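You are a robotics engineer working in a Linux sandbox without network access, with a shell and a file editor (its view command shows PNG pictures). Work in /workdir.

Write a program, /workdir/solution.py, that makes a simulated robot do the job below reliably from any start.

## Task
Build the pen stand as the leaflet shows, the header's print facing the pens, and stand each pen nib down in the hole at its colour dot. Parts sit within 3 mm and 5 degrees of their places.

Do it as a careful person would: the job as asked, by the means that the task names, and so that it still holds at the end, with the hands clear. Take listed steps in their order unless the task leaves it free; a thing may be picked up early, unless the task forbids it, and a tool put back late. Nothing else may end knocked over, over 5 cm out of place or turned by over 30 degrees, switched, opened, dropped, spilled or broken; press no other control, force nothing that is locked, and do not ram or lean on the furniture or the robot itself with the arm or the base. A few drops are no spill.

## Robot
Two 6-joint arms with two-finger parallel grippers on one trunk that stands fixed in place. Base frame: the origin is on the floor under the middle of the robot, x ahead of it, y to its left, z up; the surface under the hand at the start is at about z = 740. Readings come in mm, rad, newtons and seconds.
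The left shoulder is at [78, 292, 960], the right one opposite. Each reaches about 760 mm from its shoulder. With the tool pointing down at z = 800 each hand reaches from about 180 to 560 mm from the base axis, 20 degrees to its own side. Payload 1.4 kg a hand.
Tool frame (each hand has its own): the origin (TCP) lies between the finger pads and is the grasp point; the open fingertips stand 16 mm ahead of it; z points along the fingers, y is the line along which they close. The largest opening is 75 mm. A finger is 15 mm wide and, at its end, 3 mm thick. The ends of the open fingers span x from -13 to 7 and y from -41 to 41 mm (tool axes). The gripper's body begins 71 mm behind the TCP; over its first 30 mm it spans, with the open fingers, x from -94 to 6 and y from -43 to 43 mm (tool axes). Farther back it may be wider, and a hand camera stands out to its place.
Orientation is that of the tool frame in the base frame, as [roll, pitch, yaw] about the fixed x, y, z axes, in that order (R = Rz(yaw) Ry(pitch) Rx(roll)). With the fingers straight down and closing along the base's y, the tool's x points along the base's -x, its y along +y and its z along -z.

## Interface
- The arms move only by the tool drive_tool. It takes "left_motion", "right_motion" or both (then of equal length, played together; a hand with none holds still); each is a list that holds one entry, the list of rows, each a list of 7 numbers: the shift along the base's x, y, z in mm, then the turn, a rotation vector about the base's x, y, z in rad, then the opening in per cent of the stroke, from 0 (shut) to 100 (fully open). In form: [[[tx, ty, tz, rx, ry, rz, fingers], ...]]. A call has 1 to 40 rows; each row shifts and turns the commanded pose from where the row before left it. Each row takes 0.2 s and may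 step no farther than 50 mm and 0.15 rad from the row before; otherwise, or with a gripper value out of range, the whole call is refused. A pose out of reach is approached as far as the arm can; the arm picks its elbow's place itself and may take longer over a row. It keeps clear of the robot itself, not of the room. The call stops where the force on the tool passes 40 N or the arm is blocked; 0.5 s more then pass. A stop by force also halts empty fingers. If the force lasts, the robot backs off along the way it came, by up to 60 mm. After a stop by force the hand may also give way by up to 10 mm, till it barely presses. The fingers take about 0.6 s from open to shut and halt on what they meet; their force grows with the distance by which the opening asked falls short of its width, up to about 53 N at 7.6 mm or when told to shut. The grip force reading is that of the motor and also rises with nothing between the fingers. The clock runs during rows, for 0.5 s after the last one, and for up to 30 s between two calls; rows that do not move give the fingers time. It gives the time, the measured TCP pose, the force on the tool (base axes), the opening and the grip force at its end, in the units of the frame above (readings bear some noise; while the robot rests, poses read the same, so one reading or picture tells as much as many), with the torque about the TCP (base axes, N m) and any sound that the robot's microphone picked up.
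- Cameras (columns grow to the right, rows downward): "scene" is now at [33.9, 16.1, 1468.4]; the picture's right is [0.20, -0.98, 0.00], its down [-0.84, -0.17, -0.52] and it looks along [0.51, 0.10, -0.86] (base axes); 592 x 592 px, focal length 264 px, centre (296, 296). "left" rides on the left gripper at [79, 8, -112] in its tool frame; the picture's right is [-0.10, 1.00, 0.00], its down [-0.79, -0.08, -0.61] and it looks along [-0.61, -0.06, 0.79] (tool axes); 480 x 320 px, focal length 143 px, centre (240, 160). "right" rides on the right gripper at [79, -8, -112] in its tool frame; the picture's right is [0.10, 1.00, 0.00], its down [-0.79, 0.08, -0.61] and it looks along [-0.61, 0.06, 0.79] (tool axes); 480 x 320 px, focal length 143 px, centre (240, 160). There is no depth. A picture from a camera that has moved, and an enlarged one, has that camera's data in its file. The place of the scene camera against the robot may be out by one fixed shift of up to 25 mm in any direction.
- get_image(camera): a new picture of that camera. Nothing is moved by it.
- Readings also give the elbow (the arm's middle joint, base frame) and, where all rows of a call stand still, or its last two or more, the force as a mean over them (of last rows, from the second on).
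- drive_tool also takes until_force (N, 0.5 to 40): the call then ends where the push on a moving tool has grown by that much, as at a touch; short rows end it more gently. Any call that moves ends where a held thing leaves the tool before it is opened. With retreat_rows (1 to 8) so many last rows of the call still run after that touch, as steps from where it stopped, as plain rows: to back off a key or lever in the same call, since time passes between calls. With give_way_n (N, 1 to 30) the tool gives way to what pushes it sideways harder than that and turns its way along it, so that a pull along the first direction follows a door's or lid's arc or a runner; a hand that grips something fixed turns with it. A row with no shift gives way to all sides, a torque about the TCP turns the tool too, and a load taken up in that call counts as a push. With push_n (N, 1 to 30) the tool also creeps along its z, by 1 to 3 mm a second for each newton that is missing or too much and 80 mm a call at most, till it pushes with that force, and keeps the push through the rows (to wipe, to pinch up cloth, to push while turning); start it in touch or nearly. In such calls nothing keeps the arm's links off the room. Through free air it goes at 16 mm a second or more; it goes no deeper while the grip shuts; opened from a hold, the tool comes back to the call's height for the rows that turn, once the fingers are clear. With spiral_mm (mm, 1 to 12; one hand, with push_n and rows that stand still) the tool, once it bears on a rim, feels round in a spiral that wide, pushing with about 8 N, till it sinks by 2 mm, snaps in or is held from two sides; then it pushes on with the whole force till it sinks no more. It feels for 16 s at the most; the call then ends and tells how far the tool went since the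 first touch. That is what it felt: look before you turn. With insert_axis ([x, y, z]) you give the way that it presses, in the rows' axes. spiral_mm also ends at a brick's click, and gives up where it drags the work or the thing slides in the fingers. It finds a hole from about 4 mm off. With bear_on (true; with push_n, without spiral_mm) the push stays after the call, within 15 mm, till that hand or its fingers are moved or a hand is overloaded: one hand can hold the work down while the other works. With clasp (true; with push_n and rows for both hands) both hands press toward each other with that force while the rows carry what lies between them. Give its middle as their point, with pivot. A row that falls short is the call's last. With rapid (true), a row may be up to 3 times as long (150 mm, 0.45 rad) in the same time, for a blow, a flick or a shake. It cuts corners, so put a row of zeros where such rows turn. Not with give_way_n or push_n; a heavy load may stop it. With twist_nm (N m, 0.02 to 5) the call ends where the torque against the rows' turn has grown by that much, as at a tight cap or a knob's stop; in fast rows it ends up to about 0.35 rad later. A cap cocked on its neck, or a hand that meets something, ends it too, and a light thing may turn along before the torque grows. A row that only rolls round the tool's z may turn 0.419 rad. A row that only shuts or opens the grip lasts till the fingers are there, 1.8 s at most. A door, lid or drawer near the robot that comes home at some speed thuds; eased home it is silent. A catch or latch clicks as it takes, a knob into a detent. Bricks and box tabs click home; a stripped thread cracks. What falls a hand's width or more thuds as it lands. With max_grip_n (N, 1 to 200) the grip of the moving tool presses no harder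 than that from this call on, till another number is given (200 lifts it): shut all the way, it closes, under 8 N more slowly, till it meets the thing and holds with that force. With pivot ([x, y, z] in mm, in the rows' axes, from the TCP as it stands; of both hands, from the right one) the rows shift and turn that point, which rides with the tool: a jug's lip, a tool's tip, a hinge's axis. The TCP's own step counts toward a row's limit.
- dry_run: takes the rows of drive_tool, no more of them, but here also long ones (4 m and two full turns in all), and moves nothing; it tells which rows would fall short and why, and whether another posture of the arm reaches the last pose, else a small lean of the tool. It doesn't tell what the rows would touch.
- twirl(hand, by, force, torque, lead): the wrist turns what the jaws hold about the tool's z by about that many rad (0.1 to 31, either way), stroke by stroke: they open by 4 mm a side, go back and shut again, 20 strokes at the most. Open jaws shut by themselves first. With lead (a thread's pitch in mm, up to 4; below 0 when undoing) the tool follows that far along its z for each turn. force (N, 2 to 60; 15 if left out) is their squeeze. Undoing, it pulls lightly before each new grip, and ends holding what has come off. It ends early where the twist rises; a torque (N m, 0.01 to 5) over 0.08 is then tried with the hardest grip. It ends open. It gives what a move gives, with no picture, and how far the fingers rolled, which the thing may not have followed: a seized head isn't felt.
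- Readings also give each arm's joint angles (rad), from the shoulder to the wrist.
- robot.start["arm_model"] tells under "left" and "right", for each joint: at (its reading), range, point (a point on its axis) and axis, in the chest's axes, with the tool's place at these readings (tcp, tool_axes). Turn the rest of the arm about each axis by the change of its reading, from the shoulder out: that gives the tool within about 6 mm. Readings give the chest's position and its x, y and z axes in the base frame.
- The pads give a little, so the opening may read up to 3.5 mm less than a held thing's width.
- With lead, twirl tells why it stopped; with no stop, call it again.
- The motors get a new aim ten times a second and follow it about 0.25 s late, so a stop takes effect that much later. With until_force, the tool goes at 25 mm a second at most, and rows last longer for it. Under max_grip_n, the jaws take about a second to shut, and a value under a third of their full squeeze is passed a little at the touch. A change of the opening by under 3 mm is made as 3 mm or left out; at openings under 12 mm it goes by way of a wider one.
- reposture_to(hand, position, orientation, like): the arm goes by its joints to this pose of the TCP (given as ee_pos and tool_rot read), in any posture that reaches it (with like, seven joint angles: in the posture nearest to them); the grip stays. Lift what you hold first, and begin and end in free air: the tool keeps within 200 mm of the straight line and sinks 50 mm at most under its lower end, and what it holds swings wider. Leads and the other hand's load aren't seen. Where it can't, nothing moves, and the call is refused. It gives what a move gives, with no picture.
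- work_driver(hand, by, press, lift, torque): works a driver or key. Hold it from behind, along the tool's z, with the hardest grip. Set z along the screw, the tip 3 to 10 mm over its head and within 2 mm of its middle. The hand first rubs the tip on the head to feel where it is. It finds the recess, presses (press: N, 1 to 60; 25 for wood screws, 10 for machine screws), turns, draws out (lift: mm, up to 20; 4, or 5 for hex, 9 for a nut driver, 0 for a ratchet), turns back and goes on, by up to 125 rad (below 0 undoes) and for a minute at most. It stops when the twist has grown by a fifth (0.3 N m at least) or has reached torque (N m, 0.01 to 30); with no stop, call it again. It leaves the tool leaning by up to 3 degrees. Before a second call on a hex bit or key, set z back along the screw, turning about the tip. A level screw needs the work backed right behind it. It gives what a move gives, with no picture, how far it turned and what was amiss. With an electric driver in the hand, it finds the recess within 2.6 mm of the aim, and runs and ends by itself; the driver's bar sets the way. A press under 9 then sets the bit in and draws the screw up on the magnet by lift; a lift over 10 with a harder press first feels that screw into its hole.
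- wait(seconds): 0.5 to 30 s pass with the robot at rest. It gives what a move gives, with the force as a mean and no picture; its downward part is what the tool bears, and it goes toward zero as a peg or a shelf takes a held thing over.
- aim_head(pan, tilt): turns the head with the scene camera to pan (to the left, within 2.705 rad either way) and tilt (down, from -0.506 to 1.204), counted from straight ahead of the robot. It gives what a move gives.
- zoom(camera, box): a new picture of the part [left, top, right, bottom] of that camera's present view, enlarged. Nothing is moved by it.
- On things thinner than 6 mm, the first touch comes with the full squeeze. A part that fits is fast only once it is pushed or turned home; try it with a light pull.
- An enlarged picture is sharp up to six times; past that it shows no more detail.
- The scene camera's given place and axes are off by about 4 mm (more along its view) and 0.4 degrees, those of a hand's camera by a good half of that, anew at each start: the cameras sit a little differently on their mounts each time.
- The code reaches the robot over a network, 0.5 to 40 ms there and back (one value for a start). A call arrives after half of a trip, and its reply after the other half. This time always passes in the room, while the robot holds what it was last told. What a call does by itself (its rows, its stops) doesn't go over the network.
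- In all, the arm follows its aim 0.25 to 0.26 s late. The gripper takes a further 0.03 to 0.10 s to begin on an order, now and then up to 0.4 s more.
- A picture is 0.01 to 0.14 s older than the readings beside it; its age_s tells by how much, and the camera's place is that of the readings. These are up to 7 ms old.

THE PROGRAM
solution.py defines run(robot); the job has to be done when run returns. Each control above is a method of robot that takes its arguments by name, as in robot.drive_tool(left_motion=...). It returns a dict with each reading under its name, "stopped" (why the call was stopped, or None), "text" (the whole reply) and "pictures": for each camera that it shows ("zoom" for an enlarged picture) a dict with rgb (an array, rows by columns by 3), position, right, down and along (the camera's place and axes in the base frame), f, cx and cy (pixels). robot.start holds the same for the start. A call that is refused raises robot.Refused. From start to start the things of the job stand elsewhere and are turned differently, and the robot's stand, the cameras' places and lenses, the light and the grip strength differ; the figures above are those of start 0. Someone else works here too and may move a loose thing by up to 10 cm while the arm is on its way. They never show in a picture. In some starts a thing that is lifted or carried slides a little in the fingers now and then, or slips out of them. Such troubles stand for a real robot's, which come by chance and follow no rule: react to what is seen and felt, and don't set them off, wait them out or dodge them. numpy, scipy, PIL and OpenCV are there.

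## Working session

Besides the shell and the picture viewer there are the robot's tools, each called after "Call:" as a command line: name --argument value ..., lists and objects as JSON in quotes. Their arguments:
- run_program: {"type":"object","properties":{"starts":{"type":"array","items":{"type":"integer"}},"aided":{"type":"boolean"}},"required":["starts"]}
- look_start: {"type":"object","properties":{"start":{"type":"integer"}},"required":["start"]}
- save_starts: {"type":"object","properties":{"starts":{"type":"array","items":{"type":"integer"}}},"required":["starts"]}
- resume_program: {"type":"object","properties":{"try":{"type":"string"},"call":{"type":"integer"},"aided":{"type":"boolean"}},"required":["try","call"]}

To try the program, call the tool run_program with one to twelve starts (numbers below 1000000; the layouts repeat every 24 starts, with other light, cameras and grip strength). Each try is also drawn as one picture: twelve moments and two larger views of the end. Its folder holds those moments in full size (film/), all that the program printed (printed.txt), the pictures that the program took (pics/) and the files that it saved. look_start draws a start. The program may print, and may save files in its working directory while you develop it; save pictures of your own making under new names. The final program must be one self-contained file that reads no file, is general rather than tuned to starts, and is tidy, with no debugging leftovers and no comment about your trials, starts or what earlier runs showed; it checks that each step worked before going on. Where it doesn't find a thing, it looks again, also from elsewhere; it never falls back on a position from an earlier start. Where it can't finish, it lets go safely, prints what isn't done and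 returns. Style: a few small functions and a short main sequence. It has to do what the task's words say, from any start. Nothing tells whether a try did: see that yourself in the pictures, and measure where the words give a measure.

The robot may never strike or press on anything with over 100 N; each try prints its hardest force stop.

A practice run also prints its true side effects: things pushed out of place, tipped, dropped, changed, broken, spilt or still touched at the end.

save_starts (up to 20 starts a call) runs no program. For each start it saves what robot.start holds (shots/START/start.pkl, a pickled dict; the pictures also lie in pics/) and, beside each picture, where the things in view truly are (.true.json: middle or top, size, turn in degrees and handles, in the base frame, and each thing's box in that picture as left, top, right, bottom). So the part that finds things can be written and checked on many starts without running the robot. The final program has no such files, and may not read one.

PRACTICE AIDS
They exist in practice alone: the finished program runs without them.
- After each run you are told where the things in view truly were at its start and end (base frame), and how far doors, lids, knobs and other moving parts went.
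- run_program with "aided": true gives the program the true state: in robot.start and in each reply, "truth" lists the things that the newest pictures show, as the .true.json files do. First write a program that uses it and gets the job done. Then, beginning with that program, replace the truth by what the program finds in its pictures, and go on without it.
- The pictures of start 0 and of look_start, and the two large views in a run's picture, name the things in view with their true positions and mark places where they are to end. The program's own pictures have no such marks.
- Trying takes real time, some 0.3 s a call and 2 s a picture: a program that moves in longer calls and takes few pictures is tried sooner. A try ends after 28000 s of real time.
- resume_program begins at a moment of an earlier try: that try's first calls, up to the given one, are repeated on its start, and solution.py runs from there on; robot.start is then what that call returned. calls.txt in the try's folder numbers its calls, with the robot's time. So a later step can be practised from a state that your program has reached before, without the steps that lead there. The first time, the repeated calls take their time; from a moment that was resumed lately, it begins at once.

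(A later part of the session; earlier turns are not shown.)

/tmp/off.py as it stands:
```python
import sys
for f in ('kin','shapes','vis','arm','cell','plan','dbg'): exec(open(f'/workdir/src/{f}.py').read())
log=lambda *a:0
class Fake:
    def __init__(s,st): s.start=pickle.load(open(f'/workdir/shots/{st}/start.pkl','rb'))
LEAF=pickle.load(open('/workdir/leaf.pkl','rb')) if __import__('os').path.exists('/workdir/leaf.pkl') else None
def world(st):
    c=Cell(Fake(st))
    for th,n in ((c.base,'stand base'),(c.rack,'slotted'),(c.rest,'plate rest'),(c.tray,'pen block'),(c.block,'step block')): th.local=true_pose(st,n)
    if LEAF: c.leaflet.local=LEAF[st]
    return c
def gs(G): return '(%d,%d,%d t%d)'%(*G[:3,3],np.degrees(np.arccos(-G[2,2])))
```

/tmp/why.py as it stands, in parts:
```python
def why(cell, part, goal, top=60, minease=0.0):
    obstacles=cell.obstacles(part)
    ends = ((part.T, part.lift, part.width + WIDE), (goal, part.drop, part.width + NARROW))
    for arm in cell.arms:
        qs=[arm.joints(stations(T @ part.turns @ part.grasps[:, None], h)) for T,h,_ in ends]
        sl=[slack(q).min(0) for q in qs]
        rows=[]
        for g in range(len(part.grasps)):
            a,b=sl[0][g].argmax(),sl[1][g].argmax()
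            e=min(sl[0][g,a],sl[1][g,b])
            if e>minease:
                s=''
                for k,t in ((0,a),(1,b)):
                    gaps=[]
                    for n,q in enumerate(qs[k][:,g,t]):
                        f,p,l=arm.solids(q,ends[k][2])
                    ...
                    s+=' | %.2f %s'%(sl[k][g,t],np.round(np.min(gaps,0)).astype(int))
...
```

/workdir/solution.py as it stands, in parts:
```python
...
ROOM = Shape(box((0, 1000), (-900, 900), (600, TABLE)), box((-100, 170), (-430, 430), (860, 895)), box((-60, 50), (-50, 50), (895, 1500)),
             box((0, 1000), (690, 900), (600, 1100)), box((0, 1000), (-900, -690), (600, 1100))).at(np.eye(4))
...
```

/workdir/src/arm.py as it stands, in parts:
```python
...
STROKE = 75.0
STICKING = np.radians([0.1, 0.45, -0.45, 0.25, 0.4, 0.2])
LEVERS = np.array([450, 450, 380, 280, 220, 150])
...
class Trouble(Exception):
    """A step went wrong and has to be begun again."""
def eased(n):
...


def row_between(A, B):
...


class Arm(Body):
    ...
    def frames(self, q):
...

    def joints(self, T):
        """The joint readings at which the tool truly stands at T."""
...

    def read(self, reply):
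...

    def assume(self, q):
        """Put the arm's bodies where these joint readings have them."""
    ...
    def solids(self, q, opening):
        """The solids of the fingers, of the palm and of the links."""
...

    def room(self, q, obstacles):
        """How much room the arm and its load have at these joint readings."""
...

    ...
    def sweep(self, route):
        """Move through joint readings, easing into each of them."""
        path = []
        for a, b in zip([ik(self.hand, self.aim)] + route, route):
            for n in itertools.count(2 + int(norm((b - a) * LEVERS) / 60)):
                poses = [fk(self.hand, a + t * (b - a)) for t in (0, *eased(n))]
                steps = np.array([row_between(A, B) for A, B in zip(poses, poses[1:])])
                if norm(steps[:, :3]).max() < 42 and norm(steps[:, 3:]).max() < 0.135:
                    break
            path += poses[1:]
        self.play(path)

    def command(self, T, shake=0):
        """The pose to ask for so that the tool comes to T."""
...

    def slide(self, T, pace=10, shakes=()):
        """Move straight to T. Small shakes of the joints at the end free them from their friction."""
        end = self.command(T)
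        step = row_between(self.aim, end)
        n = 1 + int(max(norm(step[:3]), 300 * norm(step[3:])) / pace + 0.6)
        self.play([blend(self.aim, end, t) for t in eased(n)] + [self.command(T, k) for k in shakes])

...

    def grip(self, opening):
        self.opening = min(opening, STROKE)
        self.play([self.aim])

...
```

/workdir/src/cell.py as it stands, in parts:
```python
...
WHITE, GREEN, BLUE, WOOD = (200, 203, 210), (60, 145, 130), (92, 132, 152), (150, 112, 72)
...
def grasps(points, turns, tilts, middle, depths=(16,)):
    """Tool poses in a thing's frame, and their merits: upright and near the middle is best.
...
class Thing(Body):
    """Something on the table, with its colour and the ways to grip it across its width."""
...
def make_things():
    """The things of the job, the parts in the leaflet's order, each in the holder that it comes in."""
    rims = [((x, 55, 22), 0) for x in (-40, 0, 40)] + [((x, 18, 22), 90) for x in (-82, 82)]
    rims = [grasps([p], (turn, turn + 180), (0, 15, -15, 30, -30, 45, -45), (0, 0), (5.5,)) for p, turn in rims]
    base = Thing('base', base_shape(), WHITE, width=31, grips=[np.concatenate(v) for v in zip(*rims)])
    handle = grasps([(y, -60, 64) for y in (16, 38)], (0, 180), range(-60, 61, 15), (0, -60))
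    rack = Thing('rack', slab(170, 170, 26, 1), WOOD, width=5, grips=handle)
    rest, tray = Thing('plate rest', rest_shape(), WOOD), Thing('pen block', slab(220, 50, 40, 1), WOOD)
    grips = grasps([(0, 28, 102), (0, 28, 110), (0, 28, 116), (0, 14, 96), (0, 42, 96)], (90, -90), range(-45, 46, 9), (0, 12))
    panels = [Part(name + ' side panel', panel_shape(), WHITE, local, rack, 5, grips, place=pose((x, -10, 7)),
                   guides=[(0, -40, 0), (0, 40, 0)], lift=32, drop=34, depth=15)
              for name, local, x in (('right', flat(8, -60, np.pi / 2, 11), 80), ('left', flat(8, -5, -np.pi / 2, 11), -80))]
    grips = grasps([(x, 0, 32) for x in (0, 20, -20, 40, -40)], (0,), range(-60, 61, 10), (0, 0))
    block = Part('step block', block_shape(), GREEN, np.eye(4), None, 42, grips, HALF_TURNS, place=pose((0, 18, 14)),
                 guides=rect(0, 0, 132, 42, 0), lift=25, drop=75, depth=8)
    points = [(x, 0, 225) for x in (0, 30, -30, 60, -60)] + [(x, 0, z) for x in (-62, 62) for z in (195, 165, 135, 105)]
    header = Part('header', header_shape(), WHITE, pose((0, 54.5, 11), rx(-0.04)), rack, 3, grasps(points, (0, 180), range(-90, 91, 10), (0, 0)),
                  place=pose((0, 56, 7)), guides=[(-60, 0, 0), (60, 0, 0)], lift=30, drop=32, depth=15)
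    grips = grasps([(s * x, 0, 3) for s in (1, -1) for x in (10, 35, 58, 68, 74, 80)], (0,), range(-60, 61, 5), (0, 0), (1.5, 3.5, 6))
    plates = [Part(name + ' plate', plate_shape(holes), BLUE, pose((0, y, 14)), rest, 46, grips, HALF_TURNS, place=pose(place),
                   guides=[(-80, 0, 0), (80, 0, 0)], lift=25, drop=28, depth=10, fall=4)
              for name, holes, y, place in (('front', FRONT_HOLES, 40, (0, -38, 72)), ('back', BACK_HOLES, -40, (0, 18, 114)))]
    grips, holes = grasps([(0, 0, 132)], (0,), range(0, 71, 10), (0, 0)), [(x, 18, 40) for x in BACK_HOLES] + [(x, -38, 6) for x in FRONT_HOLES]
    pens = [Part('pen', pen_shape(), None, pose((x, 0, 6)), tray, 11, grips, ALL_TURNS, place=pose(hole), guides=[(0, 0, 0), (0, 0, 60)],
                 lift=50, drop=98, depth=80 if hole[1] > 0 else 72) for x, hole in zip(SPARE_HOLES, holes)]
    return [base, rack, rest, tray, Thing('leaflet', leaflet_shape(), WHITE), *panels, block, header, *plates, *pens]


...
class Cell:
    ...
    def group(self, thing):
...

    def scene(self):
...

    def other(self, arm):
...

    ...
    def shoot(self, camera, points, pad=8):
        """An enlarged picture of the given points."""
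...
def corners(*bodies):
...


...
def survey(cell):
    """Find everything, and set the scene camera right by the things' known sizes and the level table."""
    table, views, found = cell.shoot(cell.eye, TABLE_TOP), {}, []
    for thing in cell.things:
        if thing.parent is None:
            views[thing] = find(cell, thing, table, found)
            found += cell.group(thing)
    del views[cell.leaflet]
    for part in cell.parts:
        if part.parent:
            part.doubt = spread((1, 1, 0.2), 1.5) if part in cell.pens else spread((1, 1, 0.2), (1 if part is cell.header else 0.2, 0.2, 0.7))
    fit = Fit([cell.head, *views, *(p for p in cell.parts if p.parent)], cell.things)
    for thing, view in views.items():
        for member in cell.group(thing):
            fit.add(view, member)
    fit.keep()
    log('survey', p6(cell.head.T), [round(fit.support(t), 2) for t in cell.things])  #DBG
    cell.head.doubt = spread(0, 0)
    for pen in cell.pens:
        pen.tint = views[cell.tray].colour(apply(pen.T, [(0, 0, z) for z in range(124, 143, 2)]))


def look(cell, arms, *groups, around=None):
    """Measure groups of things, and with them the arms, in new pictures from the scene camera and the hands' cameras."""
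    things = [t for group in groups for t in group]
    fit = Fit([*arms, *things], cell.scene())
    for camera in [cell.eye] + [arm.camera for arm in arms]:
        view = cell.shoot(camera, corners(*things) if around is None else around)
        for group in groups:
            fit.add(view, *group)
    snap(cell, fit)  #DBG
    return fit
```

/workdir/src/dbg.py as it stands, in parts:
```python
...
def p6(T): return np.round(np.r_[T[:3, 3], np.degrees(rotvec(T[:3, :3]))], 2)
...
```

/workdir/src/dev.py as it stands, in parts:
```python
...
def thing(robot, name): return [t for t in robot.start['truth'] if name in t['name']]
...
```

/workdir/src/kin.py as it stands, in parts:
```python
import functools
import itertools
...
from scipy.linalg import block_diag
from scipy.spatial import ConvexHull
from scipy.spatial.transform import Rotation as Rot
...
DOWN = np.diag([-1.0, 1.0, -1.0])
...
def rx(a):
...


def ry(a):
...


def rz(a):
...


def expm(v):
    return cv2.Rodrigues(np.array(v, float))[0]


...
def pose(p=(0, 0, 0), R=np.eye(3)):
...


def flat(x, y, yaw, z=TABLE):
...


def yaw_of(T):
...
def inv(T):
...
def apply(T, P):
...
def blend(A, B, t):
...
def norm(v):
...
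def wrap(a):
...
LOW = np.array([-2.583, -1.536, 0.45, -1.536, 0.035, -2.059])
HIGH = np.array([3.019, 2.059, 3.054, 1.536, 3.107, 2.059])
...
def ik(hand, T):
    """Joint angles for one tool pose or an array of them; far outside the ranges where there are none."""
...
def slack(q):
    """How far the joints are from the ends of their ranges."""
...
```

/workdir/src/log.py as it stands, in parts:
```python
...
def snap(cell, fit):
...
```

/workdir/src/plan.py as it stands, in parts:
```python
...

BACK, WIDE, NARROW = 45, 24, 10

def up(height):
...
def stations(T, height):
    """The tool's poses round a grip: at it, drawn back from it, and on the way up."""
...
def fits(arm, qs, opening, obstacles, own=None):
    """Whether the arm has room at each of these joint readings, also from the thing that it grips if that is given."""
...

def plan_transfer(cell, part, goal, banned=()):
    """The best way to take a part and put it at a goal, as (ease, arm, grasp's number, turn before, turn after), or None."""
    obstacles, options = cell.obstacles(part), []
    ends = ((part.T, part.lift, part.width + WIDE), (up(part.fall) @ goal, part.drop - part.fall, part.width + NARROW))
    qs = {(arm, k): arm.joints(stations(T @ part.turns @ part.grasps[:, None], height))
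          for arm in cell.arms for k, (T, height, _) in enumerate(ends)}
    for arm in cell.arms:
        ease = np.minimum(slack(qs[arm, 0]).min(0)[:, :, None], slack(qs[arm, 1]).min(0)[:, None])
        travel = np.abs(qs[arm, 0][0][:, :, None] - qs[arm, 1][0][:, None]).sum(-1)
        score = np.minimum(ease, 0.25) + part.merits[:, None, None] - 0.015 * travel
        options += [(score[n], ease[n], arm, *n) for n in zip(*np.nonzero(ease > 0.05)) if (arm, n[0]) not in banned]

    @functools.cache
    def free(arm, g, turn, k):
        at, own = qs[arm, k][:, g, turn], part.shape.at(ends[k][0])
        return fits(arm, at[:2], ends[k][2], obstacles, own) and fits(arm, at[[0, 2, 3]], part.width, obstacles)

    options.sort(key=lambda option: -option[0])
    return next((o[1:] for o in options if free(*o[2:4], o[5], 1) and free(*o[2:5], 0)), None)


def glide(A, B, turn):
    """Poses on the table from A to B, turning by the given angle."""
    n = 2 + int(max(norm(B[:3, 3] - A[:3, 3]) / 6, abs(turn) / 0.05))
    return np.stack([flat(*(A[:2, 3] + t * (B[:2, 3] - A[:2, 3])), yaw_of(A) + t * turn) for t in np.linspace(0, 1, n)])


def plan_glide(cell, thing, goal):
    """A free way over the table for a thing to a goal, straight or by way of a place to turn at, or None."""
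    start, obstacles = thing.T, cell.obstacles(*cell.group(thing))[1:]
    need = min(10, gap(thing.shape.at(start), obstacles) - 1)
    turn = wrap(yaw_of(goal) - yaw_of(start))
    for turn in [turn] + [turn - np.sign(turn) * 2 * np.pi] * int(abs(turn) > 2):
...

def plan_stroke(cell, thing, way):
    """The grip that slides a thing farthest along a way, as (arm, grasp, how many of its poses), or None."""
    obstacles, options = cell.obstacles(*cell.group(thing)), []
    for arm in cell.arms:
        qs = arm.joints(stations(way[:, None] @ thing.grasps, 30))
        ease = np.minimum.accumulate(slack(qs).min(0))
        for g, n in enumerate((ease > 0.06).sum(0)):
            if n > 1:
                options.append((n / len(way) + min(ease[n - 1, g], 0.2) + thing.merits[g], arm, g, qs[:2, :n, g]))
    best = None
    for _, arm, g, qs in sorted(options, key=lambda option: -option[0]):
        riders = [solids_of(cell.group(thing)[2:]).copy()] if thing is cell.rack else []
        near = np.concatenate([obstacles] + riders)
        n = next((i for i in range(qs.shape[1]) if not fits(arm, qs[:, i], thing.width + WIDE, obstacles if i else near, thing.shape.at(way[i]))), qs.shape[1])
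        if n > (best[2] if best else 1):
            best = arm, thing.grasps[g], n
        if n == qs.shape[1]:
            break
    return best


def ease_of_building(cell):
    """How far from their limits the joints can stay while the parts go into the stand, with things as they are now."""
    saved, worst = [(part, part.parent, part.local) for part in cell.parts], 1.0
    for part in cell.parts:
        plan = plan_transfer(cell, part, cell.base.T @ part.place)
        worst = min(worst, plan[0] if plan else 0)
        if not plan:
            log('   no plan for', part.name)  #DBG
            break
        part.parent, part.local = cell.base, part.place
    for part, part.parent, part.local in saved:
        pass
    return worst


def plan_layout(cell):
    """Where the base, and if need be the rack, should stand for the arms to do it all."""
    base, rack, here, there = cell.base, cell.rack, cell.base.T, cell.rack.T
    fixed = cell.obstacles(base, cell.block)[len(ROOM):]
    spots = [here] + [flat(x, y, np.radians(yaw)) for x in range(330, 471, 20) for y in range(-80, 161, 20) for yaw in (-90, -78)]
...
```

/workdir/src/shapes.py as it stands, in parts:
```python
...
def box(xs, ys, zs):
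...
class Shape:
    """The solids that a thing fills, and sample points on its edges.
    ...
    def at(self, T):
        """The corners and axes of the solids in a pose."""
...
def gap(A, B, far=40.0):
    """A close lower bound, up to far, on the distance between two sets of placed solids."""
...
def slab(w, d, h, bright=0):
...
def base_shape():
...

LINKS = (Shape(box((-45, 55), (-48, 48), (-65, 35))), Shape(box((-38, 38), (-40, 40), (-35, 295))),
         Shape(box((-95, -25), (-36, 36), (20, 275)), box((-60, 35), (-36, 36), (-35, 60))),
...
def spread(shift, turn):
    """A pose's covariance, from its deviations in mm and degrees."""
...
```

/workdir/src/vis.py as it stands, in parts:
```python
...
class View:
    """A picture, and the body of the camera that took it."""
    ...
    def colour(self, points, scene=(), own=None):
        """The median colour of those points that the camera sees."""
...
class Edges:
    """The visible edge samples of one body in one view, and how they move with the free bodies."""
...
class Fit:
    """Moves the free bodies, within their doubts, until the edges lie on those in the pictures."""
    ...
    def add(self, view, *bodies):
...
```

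```bash
cd /workdir; python3 - <<'E'
s=open('src/cell.py').read()
s=s.replace("""points = [(x, 0, 225) for x in (0, 30, -30, 60, -60)] + [(x, 0, z) for x in (-62, 62) for z in (195, 165, 135, 105)]""",
"""points = [(x, 0, z) for x in (0, 30, -30, 60, -60) for z in (222, 205, 190)] + [(x, 0, z) for x in (-62, 62) for z in (165, 135, 105)]""")
s=s.replace("lift=30, drop=32, depth=15)","lift=24, drop=26, depth=15)")
s=s.replace("""    rims = [((x, 55, 22), 0) for x in (-40, 0, 40)] + [((x, 18, 22), 90) for x in (-82, 82)]
    rims = [grasps([p], (turn, turn + 180), (0, 15, -15, 30, -30, 45, -45), (0, 0), (5.5,)) for p, turn in rims]
    base = Thing('base', base_shape(), WHITE, width=31, grips=[np.concatenate(v) for v in zip(*rims)])
    handle = grasps([(y, -60, 64) for y in (16, 38)], (0, 180), range(-60, 61, 15), (0, -60))
    rack = Thing('rack', slab(170, 170, 26, 1), WOOD, width=5, grips=handle)
""","""    rims = [((x, 55, 22), 0) for x in (-40, 0, 40)] + [((x, 18, 22), 90) for x in (-82, 82)]
    rims = [grasps([p], (turn, turn + 180), range(-45, 46, 15), (0, 0), (4,)) for p, turn in rims]
    base = Thing('base', base_shape(), WHITE, width=31, grips=[np.concatenate(v) for v in zip(*rims)])
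    rim = grasps([(x, -74, 26) for x in (-12, 8, 28)], (0, 180), range(-30, 31, 10), (0, -74), (4,))
    rack = Thing('rack', slab(170, 170, 26, 1), WOOD, width=22, grips=rim)
""")
open('src/cell.py','w').write(s)
s=open('src/plan.py').read()
i=s.index('def plan_stroke')
s=s[:i]+'''def plan_stroke(cell, thing, way):
    """The grip that slides a thing farthest along a way, as (arm, grasp, how many of its poses), or None."""
    obstacles, options, best = cell.obstacles(*cell.group(thing)), [], None
    for arm in cell.arms:
        qs = arm.joints(stations(way[:, None] @ thing.grasps, 30))
        ease = np.minimum.accumulate(slack(qs).min(0))
        options += [(n / len(way) + min(ease[n - 1, g], 0.2) + thing.merits[g], arm, g, qs[:2, :n, g])
                    for g, n in enumerate((ease > 0.06).sum(0)) if n > 1]
    for _, arm, g, qs in sorted(options, key=lambda option: -option[0]):
        owns = (np.concatenate([t.shape.at(T @ inv(thing.T) @ t.T) for t in cell.group(thing)]) for T in way)
        n = next((i for i, own in zip(range(qs.shape[1]), owns) if not fits(arm, qs[:, i], thing.width + WIDE, obstacles, own)), qs.shape[1])
        if n > (best[2] if best else 1):
            best = arm, thing.grasps[g], n
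        if n == qs.shape[1]:
            break
    return best


@contextlib.contextmanager
def supposing(cell):
    """Things may be moved about in thought; afterwards they are back where they were."""
    saved = [(thing, thing.parent, thing.local) for thing in cell.things]
    try:
        yield
    finally:
        for thing, thing.parent, thing.local in saved:
            pass


def plan_rack(cell):
    """Where the rack should stand for the header to be in reach, as (ease, pose). It is moved as little as will do."""
    rack, here, home, best = cell.rack, cell.rack.T, cell.rack.home, (0, None)
    moves = [flat(home[0, 3] - d, home[1, 3], yaw_of(home) + np.radians(a)) for d in (0, 28) for a in (19, -19)]
    with supposing(cell):
        for rack.local in [here] + moves:
            if rack.local is here or gap(rack.shape.at(rack.T), cell.obstacles(*cell.group(rack))[1:]) > 8:
                plan = plan_transfer(cell, cell.header, cell.base.T @ cell.header.place)
                if plan and plan[0] > best[0] + 0.02:
                    best = plan[0], rack.local
                if best[0] > 0.09:
                    break
    return best


def ease_of_building(cell):
    """How far from their limits the joints can stay while the parts go into the stand, with the base where it is now."""
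    worst = 0.2
    with supposing(cell):
        for part in cell.parts:
            if part is cell.header:
                ease, T = plan_rack(cell)
                ease *= 1 if T is cell.rack.local else 0.45
            else:
                ease = (plan_transfer(cell, part, cell.base.T @ part.place) or [0])[0]
            worst = min(worst, ease)
            if not worst:
                log('   no plan for', part.name)  #DBG
                break
            part.parent, part.local = cell.base, part.place
    return worst


def plan_base(cell):
    """Where the base should stand for the arms to do it all, or None."""
    base, here, best = cell.base, cell.base.T, (0, None)
    others, fixed = cell.obstacles(base)[1:], cell.obstacles(base, cell.block)[len(ROOM):]

    def cost(T):
        away = norm(T[:2, 3] - here[:2, 3]) / 200 + abs(wrap(yaw_of(T) + 1.5)) * 2 + norm((T[:2, 3] - (400, 40)) / (100, 200))
        return away - gap(base.shape.at(T), fixed, 90) / 60 - 0.6 * (T is here)

    spots = [flat(x, y, np.radians(yaw)) for x in range(320, 481, 20) for y in range(-100, 201, 20) for yaw in (-102, -90, -78)]
    spots = sorted([here] + [T for T in spots if gap(base.shape.at(T), others) > 12], key=cost)
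    for n, T in enumerate(spots[:60]):
        with supposing(cell):
            base.local = T
            ease = ease_of_building(cell) - 0.002 * n
        log('   layout', p6(T), round(ease, 2))  #DBG
        if ease > best[0] and (T is here or plan_glide(cell, base, T) is not None):
            best = ease, T
        if best[0] > 0.14 - 0.005 * n:
            break
    return best[1] if best[0] else None
'''
open('src/plan.py','w').write(s)
s=open('src/kin.py').read()
s=s.replace("import functools","import contextlib\nimport functools")
open('src/kin.py','w').write(s)
E
sed -i 's/    return c$/    c.rack.home=c.rack.T\n    return c/' /tmp/off.py
cat > /tmp/p1.py <<'E'
exec(open('/tmp/off.py').read())
import collections
for st in map(int,sys.argv[1:]) if sys.argv[1:] else range(24):
    L=[]; log=lambda *a:L.append(a)
    c=world(st); t=time.time(); b0=p6(c.base.T)[[0,1,5]]
    T=plan_base(c); t=time.time()-t
    fails=dict(collections.Counter(a[1][:7] for a in L if 'no plan' in a[0])); n=sum('layout' in a[0] for a in L)
    if T is None: print(st,b0,'NONE',n,fails,'%.1fs'%t); continue
    ns=0
    while T is not c.base.local and ns<5:
        way=plan_glide(c,c.base,T); r=plan_stroke(c,c.base,way); ns+=1
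        if not r: ns=99; break
        c.base.local=T if r[2]==len(way) else way[r[2]-1]
    c.base.local=T; s=''
    for p in c.parts:
        if p is c.header:
            R=plan_rack(c)[1]
            if R is not c.rack.local:
                way=plan_glide(c,c.rack,R); r=way is not None and plan_stroke(c,c.rack,way)
                s+=' RACK(%d,%d,%s)'%(R[0,3]-c.rack.T[0,3],np.degrees(yaw_of(R)-yaw_of(c.rack.T)),r and (r[0].hand[0],r[2],len(way))); c.rack.local=R
        r=plan_transfer(c,p,c.base.T@p.place)
        s+=' %s'%('%s%2d%s'%(r[1].hand[0],min(99,r[0]*100),gs(p.grasps[r[2]]).replace('(0,','(').replace(',0,',',') if p.name!='pen' else '') if r else '-----')
        p.parent,p.local=c.base,p.place
    print(st,b0,p6(T)[[0,1,5]],n,'str',ns,'%.1fs'%t,s,flush=True)
E
(timeout 550 python3 /tmp/p1.py $(seq 0 11) > /tmp/o1 2>&1 &  timeout 550 python3 /tmp/p1.py $(seq 12 23) > /tmp/o2 2>&1; wait); cat /tmp/o1 /tmp/o2
```

```text
0 [452. 101. -83.] [452. 101. -83.] 11 str 0 3.9s  l50(14,96 t18) l20(28,116 t0) l49(0,32 t19) RACK(0,-19,('l', 8, 8)) r20(60,222 t80) r52(-14,12 t25) r11(84,14 t19) r36 r30 r50 r34 r54
1 [458.  37. -44.] [400.  20. -90.] 1 str 1 0.4s  l45(14,96 t18) l23(28,116 t0) l84(0,32 t29) r24(30,190 t80) r30(-10,13 t0) r15(88,14 t35) r78 r86 r29 r31 r44
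2 [ 412.   -5. -180.] [400.  20. -90.] 1 str 1 0.5s  l45(14,96 t18) l23(28,116 t0) l66(0,32 t19) r24(30,190 t80) r37(9,12 t4) r17(89,14 t40) r47 r40 r31 r37 r49
3 [496.  68. 180.] [460.  40. -78.] 4 str 2 1.2s  r18(14,96 t45) l41(28,110 t8) l59(0,32 t19) RACK(0,19,('l', 8, 8)) l29(0,205 t40) l29(-18,12 t40) r25(80,16 t25) r36 r35 r33 r26 r26
4 [504. -13.  77.] [460.  60. -90.] 19 str 2 0.4s  l 7(28,102 t18) l40(28,110 t8) l51(0,32 t19) l15(-62,135 t29) r28(7,12 t14) r 9(87,15 t29) r68 r61 r70 r57 r29
5 [487. -47. -70.] NONE 30 {'right s': 30} 0.1s
6 [290. 200.   1.] NONE 1 {'back pl': 1} 0.3s
7 [462.  41.  82.] [440.  20. -90.] 7 str 2 1.5s  l13(14,96 t18) l24(28,110 t8) r46(0,32 t19) RACK(0,19,('l', 8, 8)) l24(0,222 t59) r24(9,12 t4) r17(87,15 t29) r29 r38 r31 r30 r27
8 [508.  53.  70.] [440.  40. -90.] 7 str 1 2.8s  l36(14,96 t18) l29(28,116 t8) l26(0,32 t19) r21(60,190 t80) r47(7,12 t14) r13(88,14 t35) r37 r56 r36 r29 r42
9 [ 506.   41. -116.] [480.  60. -90.] 14 str 1 3.3s  l29(14,96 t26) l33(28,110 t8) l29(-20,32 t10) RACK(0,19,('l', 8, 8)) l17(-62,135 t29) r45(-13,12 t19) r 8(84,16 t19) r56 r48 r54 r41 r63
10 [ 418.   -4. -158.] [400.   0. -90.] 1 str 1 0.4s  l33(14,96 t18) l44(28,116 t8) l64(0,32 t19) r29(0,222 t59) r35(-10,13 t0) r23(89,14 t40) r54 r46 r31 r34 r24
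11 [366.  75. -21.] [400. 100. -78.] 24 str 1 6.6s  l38(14,96 t8) l36(28,116 t0) l44(0,32 t29) RACK(0,19,('l', 8, 8)) l 9(0,190 t19) l27(-13,12 t19) r19(82,14 t35) r37 r65 r42 r63 r36
12 [ 501.  -52. -115.] [480. -60. -90.] 1 str 1 0.3s  r48(14,96 t45) l45(14,96 t18) r16(-40,32 t0) l30(-30,205 t59) r22(10,13 t0) r29(82,15 t10) r36 r30 r28 r25 r25
13 [ 451.  -35. -169.] [400. -20. -78.] 11 str 1 0.7s  l10(14,96 t18) l31(14,96 t0) r57(0,32 t19) l24(0,205 t40) r31(10,12 t4) r36(82,15 t10) r86 r45 r46 r46 r69
14 [422. -42. 159.] [420. -40. -90.] 1 str 1 0.3s  l22(14,96 t36) l34(28,110 t8) r62(0,32 t19) r40(30,205 t59) r35(10,13 t0) r24(83,15 t14) r40 r74 r28 r31 r26
15 [468.  96. -25.] [420. 120. -78.] 12 str 1 3.3s  l37(14,96 t8) l30(28,116 t0) l74(0,32 t19) RACK(0,-19,('l', 8, 8)) r32(60,222 t70) r47(5,12 t25) r14(84,14 t19) l40 r39 r58 r43 r63
16 [ 453.  -60. -103.] [440. -40. -90.] 2 str 1 0.6s  r41(14,96 t45) l30(28,102 t8) l31(0,32 t19) l26(30,222 t59) r30(10,13 t0) r25(83,15 t14) r38 r56 r31 r28 r27
17 [441. -82. 164.] NONE 30 {'step bl': 30} 2.5s
18 [ 476.  100. -179.] [460.  60. -90.] 20 str 1 4.0s  l34(14,96 t18) l25(28,110 t8) l49(20,32 t19) RACK(0,19,('l', 8, 8)) l10(-62,135 t29) r28(7,12 t14) r 9(87,15 t29) r54 r52 r64 r45 r29
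19 [461.   9.  97.] [460.  40. -90.] 20 str 2 5.0s  l31(14,96 t26) l24(28,110 t8) l49(0,32 t19) RACK(-28,19,('l', 8, 8)) l11(-62,135 t29) r58(-13,12 t19) r12(81,15 t29) r35 r48 r36 r38 r25
20 [440.  89. 175.] [420.  80. -78.] 5 str 1 1.3s  l25(14,96 t8) l36(28,102 t0) l73(0,32 t19) l13(0,190 t19) l43(-16,13 t29) r25(81,15 t29) r31 r28 r47 r24 r29
21 [ 493.   47. -169.] [440.  20. -78.] 5 str 2 1.5s  l27(14,96 t26) l39(28,116 t8) r35(0,32 t19) r12(30,222 t70) r20(34,12 t4) r27(83,15 t14) r63 r56 r27 r31 r39
22 [431.  92. -79.] [400. 100. -78.] 15 str 1 2.9s  l38(14,96 t8) l36(28,116 t0) r19(-20,32 t19) RACK(0,19,('l', 8, 8)) l21(-62,135 t29) r64(5,12 t25) r21(88,14 t35) r37 r70 r42 r63 r25
23 [489.  49. -78.] [460.  60. -90.] 15 str 1 3.8s  l34(14,96 t18) l31(28,110 t8) l51(0,32 t19) RACK(0,19,('l', 8, 8)) l15(-62,135 t29) r28(7,12 t14) r 9(87,15 t29) r54 r32 r50 r45 r26
```

```bash
cd /workdir; cat > /tmp/p2.py <<'E'
exec(open('/tmp/off.py').read()); exec(open('/tmp/why.py').read())
for st in range(24):
    c=world(st); print(st,p6(c.block.T)[[0,1,5]],end='; ')
c=world(17); c.base.local=flat(400,-80,-np.pi/2)
for p in c.parts[:2]: p.parent,p.local=c.base,p.place
p=c.parts[2]; print(p6(p.T)); why(c,p,c.base.T@p.place,minease=0.0,top=14)
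E
python3 /tmp/p2.py
```

```text
0 [ 299.  158. -114.]; 1 [287. -64. 101.]; 2 [344. 173.  -3.]; 3 [ 335. -100. -179.]; 4 [334.  91.  94.]; 5 [303.  -5. 140.]; 6 [376.  44.  70.]; 7 [304. -26. -73.]; 8 [301. 231.  69.]; 9 [315. 142. -12.]; 10 [239. -42. 113.]; 11 [530.  47. -94.]; 12 [300. -44. 156.]; 13 [275. -34. 111.]; 14 [245.  71.  70.]; 15 [288.  52.  85.]; 16 [ 268. -125.   31.]; 17 [ 222. -152.  -86.]; 18 [374. -72. 131.]; 19 [302.  56. -53.]; 20 [ 245.   65. -108.]; 21 [317.   8.  95.]; 22 [255.  71. -30.]; 23 [ 319.   50. -110.]; [ 222. -152.  740.    0.    0.  -86.]
left 26
   (0,0,32 t40) x[-0.8  0.  -0.6] | 1.02 [-5  9 14 30] | 0.94 [ 8  3  7 30]
   (-20,0,32 t40) x[-0.8  0.  -0.6] | 0.93 [-7  7 14 30] | 0.99 [ 0 -6 -1 30]
   (40,0,32 t50) x[-0.6  0.  -0.8] | 0.99 [-3 11 13 22] | 0.89 [  9 -21  -3  22]
   (20,0,32 t50) x[-0.6  0.  -0.8] | 0.90 [-4  9 14 22] | 0.87 [  4 -10 -11  22]
   (20,0,32 t40) x[-0.8  0.  -0.6] | 1.12 [-4 10 14 30] | 0.85 [ 8 -9 13 30]
   (-40,0,32 t40) x[-0.8  0.  -0.6] | 0.85 [-8  6 15 36] | 0.97 [ -1 -16  -8  36]
   (0,0,32 t50) x[-0.6  0.  -0.8] | 0.82 [-5  8 14 22] | 0.85 [  0  -5 -23  22]
   (-40,0,32 t29) x[-0.9  0.  -0.5] | 1.07 [-7  7 14 38] | 0.81 [  0 -13  13  38]
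   (-20,0,32 t29) x[-0.9  0.  -0.5] | 1.17 [-6  9 14 38] | 0.78 [ 7  6 13 38]
   (40,0,32 t59) x[-0.5  0.  -0.9] | 0.80 [-3  2 -2 12] | 0.76 [ 11 -13 -39  12]
   (40,0,32 t40) x[-0.8  0.  -0.6] | 1.21 [-2 11 13 30] | 0.76 [  8 -14  13  30]
   (-20,0,32 t50) x[-0.6  0.  -0.8] | 0.74 [-7  6 14 22] | 0.83 [  0 -17 -31  22]
   (20,0,32 t59) x[-0.5  0.  -0.9] | 0.74 [-4  2 -3 12] | 0.73 [  0 -19 -47  12]
   (0,0,32 t29) x[-0.9  0.  -0.5] | 1.24 [-4 10 14 38] | 0.70 [ 7  8 13 38]
right 64
   (20,0,32 t10) x[-1.   0.  -0.2] | 0.55 [-7  8 22 40] | 0.54 [ 0 -4 13 40]
   (40,0,32 t10) x[-1.   0.  -0.2] | 0.61 [-8  7 21 40] | 0.51 [ 0 -7 13 40]
   (0,0,32 t10) x[-1.   0.  -0.2] | 0.50 [-6  9 23 40] | 0.57 [ 2  0 13 40]
   (40,0,32 t19) x[-0.9  0.  -0.3] | 0.49 [-7  8 23 40] | 0.68 [ 0 -7 14 40]
   (-40,0,32 t0) x[-1.  0.  0.] | 0.50 [-4 11 23 40] | 0.48 [ 8 22 13 40]
   (-20,0,32 t0) x[-1.  0.  0.] | 0.56 [-5 10 22 40] | 0.45 [ 2  2 13 40]
   (-20,0,32 t10) x[-1.   0.  -0.2] | 0.45 [-4 11 25 40] | 0.58 [ 7 15 14 40]
   (20,0,32 t19) x[-0.9  0.  -0.3] | 0.44 [-6  9 25 40] | 0.69 [ 6  9 14 40]
   (0,0,32 t0) x[-1.  0.  0.] | 0.62 [-6  8 21 40] | 0.42 [  0 -15  13  40]
   (40,0,32 t59) x[-0.5  0.   0.9] | 0.52 [-20 -23 -22  33] | 0.41 [-39  -5 -24  33]
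   (-40,0,32 t10) x[-1.   0.  -0.2] | 0.41 [-3 12 26 40] | 0.60 [ 7 17 14 40]
   (0,0,32 t19) x[-0.9  0.  -0.3] | 0.40 [-5 10 26 40] | 0.70 [ 7 15 14 40]
   (40,0,32 t50) x[-0.6  0.   0.8] | 0.42 [ -7 -20  14  34] | 0.38 [-41   2 -25  34]
   (20,0,32 t0) x[-1.  0.  0.] | 0.68 [-8  7 19 40] | 0.38 [  0 -15  13  40]
```

View /workdir/shots/17/pics/000_scene.png

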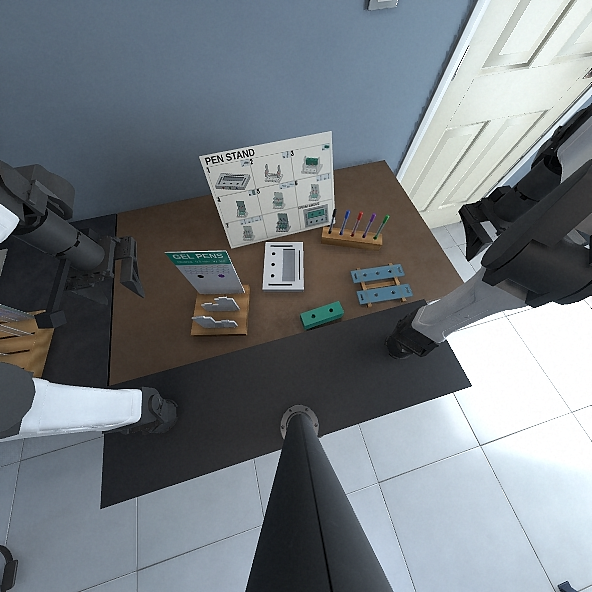

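```bash
cd /workdir; python3 - <<'E'
s=open('src/shapes.py').read()
s=s.replace("Shape(box((-38, 38), (-40, 40), (-35, 295))),","Shape(box((-38, 38), (-40, 40), (70, 295))),")
open('src/shapes.py','w').write(s)

s=open('src/arm.py').read()
i=s.index("    def slide(self"); j=s.index("    def grip(self")
s=s[:i]+'''    def intended(self):
        """The true pose that the tool is aiming at."""
        return self.frames(ik(self.hand, self.aim) - self.trim)[-1]

    def trace(self, poses, shake=0):
        """Move through true poses. Small shakes of the joints, which die away at the end, free them from their friction."""
        shakes = shake * np.r_[np.ones(len(poses)), 1, 0.9, 0.8, 0.7, 0.6, 0][:None if shake else len(poses)]
        shakes[::2] *= -1
        self.play([self.command(T, k) for T, k in zip([*poses] + [poses[-1]] * 6, shakes)])

    def slide(self, T, pace=10, shake=0):
        """Move straight to T by so many mm a row."""
        start = self.intended()
        step = row_between(start, T)
        self.trace([blend(start, T, t) for t in eased(1 + int(max(norm(step[:3]), 300 * norm(step[3:])) / pace + 0.6))], shake)

    def settle(self, T, within, points=((0, 0, 16),), pace=10, tries=4):
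        """Bring the tool to T until the given points, which ride with it, are within so many mm of their places."""
        for _ in range(tries):
            self.slide(T, pace, SHAKE)
            error = norm(apply(self.T, points) - apply(T, points)).max()
            log('    settle', self.hand, p6(inv(T) @ self.T), round(error, 1), np.degrees(self.trim))  #DBG
            if error < within:
                return
            self.trim = (self.trim + 0.55 * (self.joints(T) - self.q)).clip(-0.03, 0.03)

'''+s[j:]
s=s.replace("STICKING = ","SHAKE, STICKING = 1.9, ")
s=s.replace("""        self.play(path)

    def command""","""        self.trim = np.zeros(6)
        self.play(path)

    def command""")
open('src/arm.py','w').write(s)

s=open('src/cell.py').read()
i=s.index("def look(")
s=s[:i]+'''def look(cell, arms, *groups, around=None):
    """Measure groups of things, and with them the arms, in new pictures from the scene camera and the hands' cameras."""
    things = [t for group in groups for t in group]
    views = [cell.shoot(camera, corners(*things) if around is None else around) for camera in [cell.eye] + [arm.camera for arm in arms]]
    fit = Fit([*arms, *things], cell.scene())
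    for group, view in itertools.product(groups, views):
        fit.add(view, *group)
    snap(cell, fit)  #DBG
    return fit
'''
s=s.replace("""    cell.head.doubt = spread(0, 0)
    for pen in cell.pens:
        pen.tint = views[cell.tray].colour(apply(pen.T, [(0, 0, z) for z in range(124, 143, 2)]))
""","""    cell.head.doubt, cell.rack.home = spread(0, 0), cell.rack.T
""")
open('src/cell.py','w').write(s)

s=open('src/plan.py').read()
s=s.replace("BACK, WIDE, NARROW = 45, 24, 10","BACK, WIDE = 45, 24\nTransfer = collections.namedtuple('Transfer', 'ease arm number before after openings')")
i=s.index("def plan_transfer"); j=s.index("def glide")
s=s[:i]+'''def plan_transfer(cell, part, goal, banned=()):
    """The best way to take a part and put it at a goal, or None.

    Before and after are the tool's poses in the part's frame at the two ends; they differ by a turn that doesn't show.
    """
    obstacles, options = cell.obstacles(part), []
    ends = ((part.T, part.lift), (up(part.fall) @ goal, part.drop - part.fall))
    qs = {(arm, k): arm.joints(stations(T @ part.turns @ part.grasps[:, None], height))
          for arm in cell.arms for k, (T, height) in enumerate(ends)}
    for arm in cell.arms:
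        ease = np.minimum(slack(qs[arm, 0]).min(0)[:, :, None], slack(qs[arm, 1]).min(0)[:, None])
        travel = np.abs(qs[arm, 0][0][:, :, None] - qs[arm, 1][0][:, None]).sum(-1)
        score = np.minimum(ease, 0.25) + part.merits[:, None, None] - 0.015 * travel
        options += [(score[n], ease[n], arm, *n) for n in zip(*np.nonzero(ease > 0.04)) if (arm, n[0]) not in banned]

    @functools.cache
    def play(arm, g, turn, k):
        """By how much the fingers can open at that end."""
        at, own, widest = qs[arm, k][:, g, turn], part.shape.at(ends[k][0]), 0
        if fits(arm, at[[0, 2, 3]], part.width, obstacles):
            for extra in itertools.takewhile(lambda e: fits(arm, at[:2], min(part.width + e, STROKE), obstacles, own), (10, WIDE, 50)):
                widest = extra
        return widest

    for least, (_, ease, arm, g, i, j) in itertools.product((WIDE, 10), sorted(options, key=lambda option: -option[0])):
        if play(arm, g, j, 1) and play(arm, g, i, 0) >= least:
            openings = part.width + play(arm, g, i, 0), part.width + play(arm, g, j, 1)
            return Transfer(ease, arm, g, part.turns[i] @ part.grasps[g], part.turns[j] @ part.grasps[g], openings)
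    return None


'''+s[j:]
s=s.replace('''def ease_of_building(cell):
    """How far from their limits the joints can stay while the parts go into the stand, with the base where it is now."""
    worst = 0.2
    with supposing(cell):
        for part in cell.parts:
            if part is cell.header:''','''def ease_of_building(cell):
    """How far from their limits the joints can stay while the parts go into the stand, with the base where it is now."""
    worst = 0.2
    with supposing(cell):
        for part in cell.parts:
            if part.local is AWAY:
                ease = worst
            elif part is cell.header:''')
s=s.replace("BACK, WIDE = 45, 24","BACK, WIDE, AWAY = 45, 24, pose((0, 0, -1000))")
s=s.replace('''"""Where the base should stand for the arms to do it all, or None."""''','''"""Where the base should stand for the arms to do it all, as (ease, pose)."""''')
s=s.replace("    return best[1] if best[0] else None\n","""    return best


def plan_layout(cell):
    \"\"\"Where the base should stand, and where the step block should wait if it is in the way.\"\"\"
    base, block = cell.base, cell.block
    (ease, spot), here = plan_base(cell), block.T
    if ease < 0.05:
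        with supposing(cell):
            block.local = AWAY
            better, goal = plan_base(cell)
            if better > ease + 0.03:
                swept = np.concatenate([cell.obstacles()[1:]] + [base.shape.at(T) for T in plan_glide(cell, base, goal)[::-2]])
                waits = [flat(x, y, yaw) for x in range(245, 570, 20) for y in range(-260, 420, 30) for yaw in (-np.pi / 2, 0, 0.8, -0.8)]
                waits.sort(key=lambda T: norm(T[:2, 3] - here[:2, 3]) / 20 - gap(block.shape.at(T), swept, 45))
                for wait in waits[:80]:
                    block.local = here
                    with supposing(cell):
                        if gap(block.shape.at(wait), swept) > 12 and plan_transfer(cell, block, wait):
                            block.local, base.local = wait, goal
                            if ease_of_building(cell) > ease + 0.03:
                                return goal, wait
    if spot is None:
        raise Trouble('there is no place for the base from which the arms reach everything')
    return spot, None


def information(cell, camera, part):
    \"\"\"What an enlarged picture from a camera would tell of a part's pose against the stand.\"\"\"
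    view = View(cell.lenses[camera.name], camera)
    J = np.vstack([Edges(view, b, cell.scene(), [part, camera]).J for b in [part] + cell.group(cell.base)])
    H = 4 * J.T @ J + np.linalg.inv(block_diag(spread(1e3, 1e3), spread(3, 0.5)))
    return H[:6, :6] - H[:6, 6:] @ np.linalg.solve(H[6:, 6:], H[6:, :6])


def plan_watch(cell, arm, part, goal):
    \"\"\"Joint readings from which an arm's camera best sees how a part, which the other arm holds, stands to its goal.\"\"\"
    worker, start, options = cell.other(arm), arm.q, [arm.q]
    obstacles = np.concatenate([cell.obstacles(), *worker.solids(worker.q, STROKE), *worker.solids(worker.joints(goal @ inv(part.local)), STROKE)])
    target = apply(up(part.depth) @ goal, part.guides).mean(0)
    turns = np.stack([rz(roll) @ rx(side) @ ry(0.21) for roll in np.linspace(-1.5, 1.5, 7) for side in (-0.5, 0, 0.5)])
    for bearing, slope, distance in itertools.product(np.radians(range(-150, 151, 25)), np.radians((35, 52, 68)), (240, 320)):
        sight = rz(bearing) @ ry(-slope) @ DOWN
        qs = arm.joints(np.stack([pose(target - distance * sight[:, 2] - R @ arm.mount[:3, 3], R) for R in sight @ turns]))
        qs = sorted(qs[slack(qs) > 0.12], key=lambda q: np.abs(q - start).sum())
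        options += list(itertools.islice((q for q in qs[:8] if arm.room(q, obstacles) > 38), 1))
    known = information(cell, cell.eye, part) + information(cell, worker.camera, part) + np.linalg.inv(spread(3, 3))
    levers = [np.hstack([np.eye(3), np.cross(np.eye(3), guide).T])[:2] for guide in part.guides]

    def blur(q):
        arm.assume(q)
        cov = np.linalg.inv(known + information(cell, arm.camera, part))
        arm.assume(start)
        return max(np.trace(A @ cov @ A.T) for A in levers) * (1 + 0.05 * np.abs(q - start).sum() + 0.4 * (q is not start))

    options = sorted(options[arm.room(start, obstacles) < 30:], key=blur)
    log('   watch', len(options), [round(blur(q) ** 0.5, 3) for q in options[:3]], options[0] is start)  #DBG
    return options[:3]
""")
open('src/plan.py','w').write(s)
s=open('src/kin.py').read()
s=s.replace("import contextlib","import collections\nimport contextlib").replace("from scipy.spatial import ConvexHull","from scipy.optimize import linear_sum_assignment\nfrom scipy.spatial import ConvexHull")
open('src/kin.py','w').write(s)
E
cat > /tmp/p1.py <<'E'
exec(open('/tmp/off.py').read())
import collections
for st in map(int,sys.argv[1:]) if sys.argv[1:] else range(24):
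    L=[]; log=lambda *a:L.append(a)
    c=world(st); t=time.time(); b0=p6(c.base.T)[[0,1,5]]
    try: T,W=plan_layout(c)
    except Trouble: T=None
    t=time.time()-t
    fails=dict(collections.Counter(a[1][:7] for a in L if 'no plan' in a[0])); n=sum('layout' in a[0] for a in L)
    if T is None: print(st,b0,'NONE',n,fails,'%.1fs'%t); continue
    ns=0; s=''
    if W is not None: s+='WAIT%s'%p6(W)[[0,1,5]]; c.block.local=W
    while T is not c.base.local and ns<5:
        way=plan_glide(c,c.base,T); r=plan_stroke(c,c.base,way); ns+=1
        if not r: ns=99; break
        c.base.local=T if r[2]==len(way) else way[r[2]-1]
    c.base.local=T
    for p in c.parts:
        if p is c.header:
            R=plan_rack(c)[1]
            if R is not c.rack.local:
                way=plan_glide(c,c.rack,R); r=way is not None and plan_stroke(c,c.rack,way)
                s+=' RACK(%d,%d,%s)'%(R[0,3]-c.rack.T[0,3],np.degrees(yaw_of(R)-yaw_of(c.rack.T)),r and r[0].hand[0]); c.rack.local=R
        r=plan_transfer(c,p,c.base.T@p.place)
        s+=' %s'%('%s%2d%s'%(r[1].hand[0],min(99,r[0]*100),gs(p.grasps[r[2]]).replace('(0,','(').replace(',0,',',')+'%d/%d'%r.openings if p.name!='pen' else '') if r else '-----')
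        p.parent,p.local=c.base,p.place
    print(st,b0,p6(T)[[0,1,5]],n,'str',ns,'%.1fs'%t,s,flush=True)
E
(timeout 550 python3 /tmp/p1.py 0 4 5 6 9 11 > /tmp/o1 2>&1 &  timeout 550 python3 /tmp/p1.py 17 18 19 22 23 1 > /tmp/o2 2>&1; wait); cat /tmp/o1 /tmp/o2
```

```text
0 [452. 101. -83.] [452. 101. -83.] 11 str 0 4.8s  l50(14,96 t18)55/55 l20(28,116 t0)55/55 l49(0,32 t19)92/92 RACK(0,-19,l) r20(60,222 t80)53/53 r52(-14,12 t25)96/96 r11(84,14 t19)96/56 r36 r30 r50 r34 r54
4 [504. -13.  77.] [460.  60. -90.] 19 str 2 0.5s  l 7(28,102 t18)55/55 l40(28,110 t8)55/55 l51(0,32 t19)92/92 l15(-62,135 t29)53/53 r28(7,12 t14)96/96 r 9(87,15 t29)96/56 r68 r61 r70 r57 r29
5 [487. -47. -70.] NONE 60 {'right s': 60} 0.3s
6 [290. 200.   1.] [400. 140. -78.] 16 str 1 6.9s WAIT[525. 340. -90.] l25(14,96 t0)55/55 l38(28,116 t0)55/55 l32(0,32 t19)92/92 RACK(0,-19,l) r31(62,135 t70)53/53 r42(-13,12 t19)96/96 r11(87,15 t29)96/56 l68 r45 r57 r40 r62
9 [ 506.   41. -116.] [480.  60. -90.] 14 str 1 4.9s  l29(14,96 t26)55/55 l33(28,110 t8)55/55 l29(-20,32 t10)92/92 RACK(0,19,l) l17(-62,135 t29)53/53 r45(-13,12 t19)96/96 r 8(84,16 t19)96/56 r56 r48 r54 r41 r63
11 [366.  75. -21.] [420.  80. -78.] 43 str 1 15.4s WAIT[505. 310. -90.] l25(14,96 t8)55/55 l31(28,116 t0)55/55 l39(0,32 t19)92/92 r15(60,205 t80)53/53 l27(-13,12 t19)96/96 r22(84,16 t19)96/56 r31 r54 r36 r24 r29
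17 [441. -82. 164.] [ 400. -100.  -90.] 1 str 1 0.5s  r31(14,96 t18)55/55 l23(28,110 t8)55/55 r39(0,32 t19)52/92 r32(0,205 t40)53/53 r44(10,13 t0)96/96 r35(82,15 t10)96/56 r56 r89 r26 r28 r33
18 [ 476.  100. -179.] [460.  60. -90.] 39 str 1 11.3s  l34(14,96 t18)55/55 l25(28,110 t8)55/55 l49(20,32 t19)92/92 RACK(0,19,l) l10(-62,135 t29)53/53 r28(7,12 t14)96/96 r 9(87,15 t29)96/56 r54 r52 r64 r45 r29
19 [461.   9.  97.] [460.  40. -90.] 37 str 2 12.8s  l31(14,96 t26)55/55 l24(28,110 t8)55/55 l49(0,32 t19)92/92 RACK(-28,19,l) l11(-62,135 t29)53/53 r58(-13,12 t19)96/96 r12(81,15 t29)96/56 r35 r48 r36 r38 r25
22 [431.  92. -79.] [400. 100. -78.] 15 str 1 4.2s  l38(14,96 t8)55/55 l36(28,116 t0)55/55 r19(-20,32 t19)92/92 RACK(0,19,l) l21(-62,135 t29)53/53 r64(5,12 t25)96/96 r21(88,14 t35)96/56 r37 r70 r42 r63 r25
23 [489.  49. -78.] [460.  60. -90.] 15 str 1 5.3s  l34(14,96 t18)55/55 l31(28,110 t8)55/55 l51(0,32 t19)92/92 RACK(0,19,l) l15(-62,135 t29)53/53 r28(7,12 t14)96/96 r 9(87,15 t29)96/56 r54 r32 r50 r45 r26
1 [458.  37. -44.] [400.  20. -90.] 1 str 1 0.4s  l45(14,96 t18)55/55 l23(28,116 t0)55/55 l84(0,32 t29)66/92 r24(30,190 t80)53/53 r30(-10,13 t0)96/96 r15(88,14 t35)96/56 r78 r86 r29 r31 r44
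```

```bash
cd /workdir; cat > /tmp/why.py <<'E'
def why(cell, part, goal, top=60, minease=0.0):
    obstacles=cell.obstacles(part)
    ends = ((part.T, part.lift, part.width + WIDE), (up(part.fall)@goal, part.drop-part.fall, part.width + 10))
    for arm in cell.arms:
        qs=[arm.joints(stations(T @ part.turns @ part.grasps[:, None], h)) for T,h,_ in ends]
        sl=[slack(q).min(0) for q in qs]
        rows=[]
        for g in range(len(part.grasps)):
            a,b=sl[0][g].argmax(),sl[1][g].argmax()
            e=min(sl[0][g,a],sl[1][g,b])
            if e>minease:
                s=''
                for k,t in ((0,a),(1,b)):
                    gaps=[]
                    for n,q in enumerate(qs[k][:,g,t]):
                        f,p,l=arm.solids(q,ends[k][2])
                        gaps.append([gap(f,obstacles),gap(p,obstacles),gap(l[1:],obstacles),gap(np.concatenate([p,l[2:]]),part.shape.at(ends[k][0])) if n<2 else 40])
                    s+=' | %.2f j%d %s'%(sl[k][g,t],np.minimum(qs[k][:,g,t]-LOW,HIGH-qs[k][:,g,t]).min(0).argmin()+1,np.round(np.min(gaps,0)).astype(int))
                G=part.grasps[g]
                rows.append((e,gs(G)+' x%s'%np.round(G[:3,0],1)+s))
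        print(arm.hand,len(rows))
        for r in sorted(rows,reverse=True)[:top]: print('  ',r[1])
E
cat > /tmp/p2.py <<'E'
exec(open('/tmp/off.py').read()); exec(open('/tmp/why.py').read())
c=world(5); c.block.local=AWAY
print([p6(t.T)[[0,1,5]] for t in c.things[:5]])
for b in ((400,0,-90),(400,0,-66),(440,-60,-66),(440,-60,-55)):
    c.base.local=flat(*b[:2],np.radians(b[2])); print(b,gap(c.base.shape.at(c.base.T),c.obstacles(c.base)[1:]),ease_of_building(c))
    p=c.parts[0]; why(c,p,c.base.T@p.place,minease=-0.3,top=3)
E
python3 /tmp/p2.py
```

```text
[array([487., -47., -70.]), array([471., 218., -57.]), array([ 357., -361.,  -87.]), array([ 549., -388., -104.]), array([ 601.58, -107.07,  -88.74])]
(400, 0, -90) 2.4186837483616443 0
left 21
   (0,14,96 t18) x[-0.   1.   0.3] | -0.00 j4 [19 27 40 40] | -0.12 j6 [40 40 40 40]
   (0,14,96 t8) x[-0.   1.   0.2] | 0.21 j4 [22 34 40 40] | -0.14 j6 [40 40 40 40]
   (0,28,116 t18) x[-0.   1.   0.3] | -0.02 j4 [27 40 40 40] | -0.14 j6 [40 40 40 40]
right 0
(400, 0, -66) 8.808158541798775 0.10071359440456673
left 16
   (0,14,96 t8) x[-0.   1.   0.2] | 0.21 j4 [22 34 40 40] | 0.10 j4 [40 40 40 40]
   (0,42,96 t18) x[-0.   1.   0.3] | 0.10 j4 [16 18 40 35] | 0.22 j6 [40 40 40 35]
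   (0,28,102 t18) x[-0.   1.   0.3] | 0.03 j4 [20 28 40 40] | 0.22 j4 [40 40 40 40]
right 0
(440, -60, -66) 40.0 0
left 0
right 0
(440, -60, -55) 30.883343365107493 0
left 0
right 0
```

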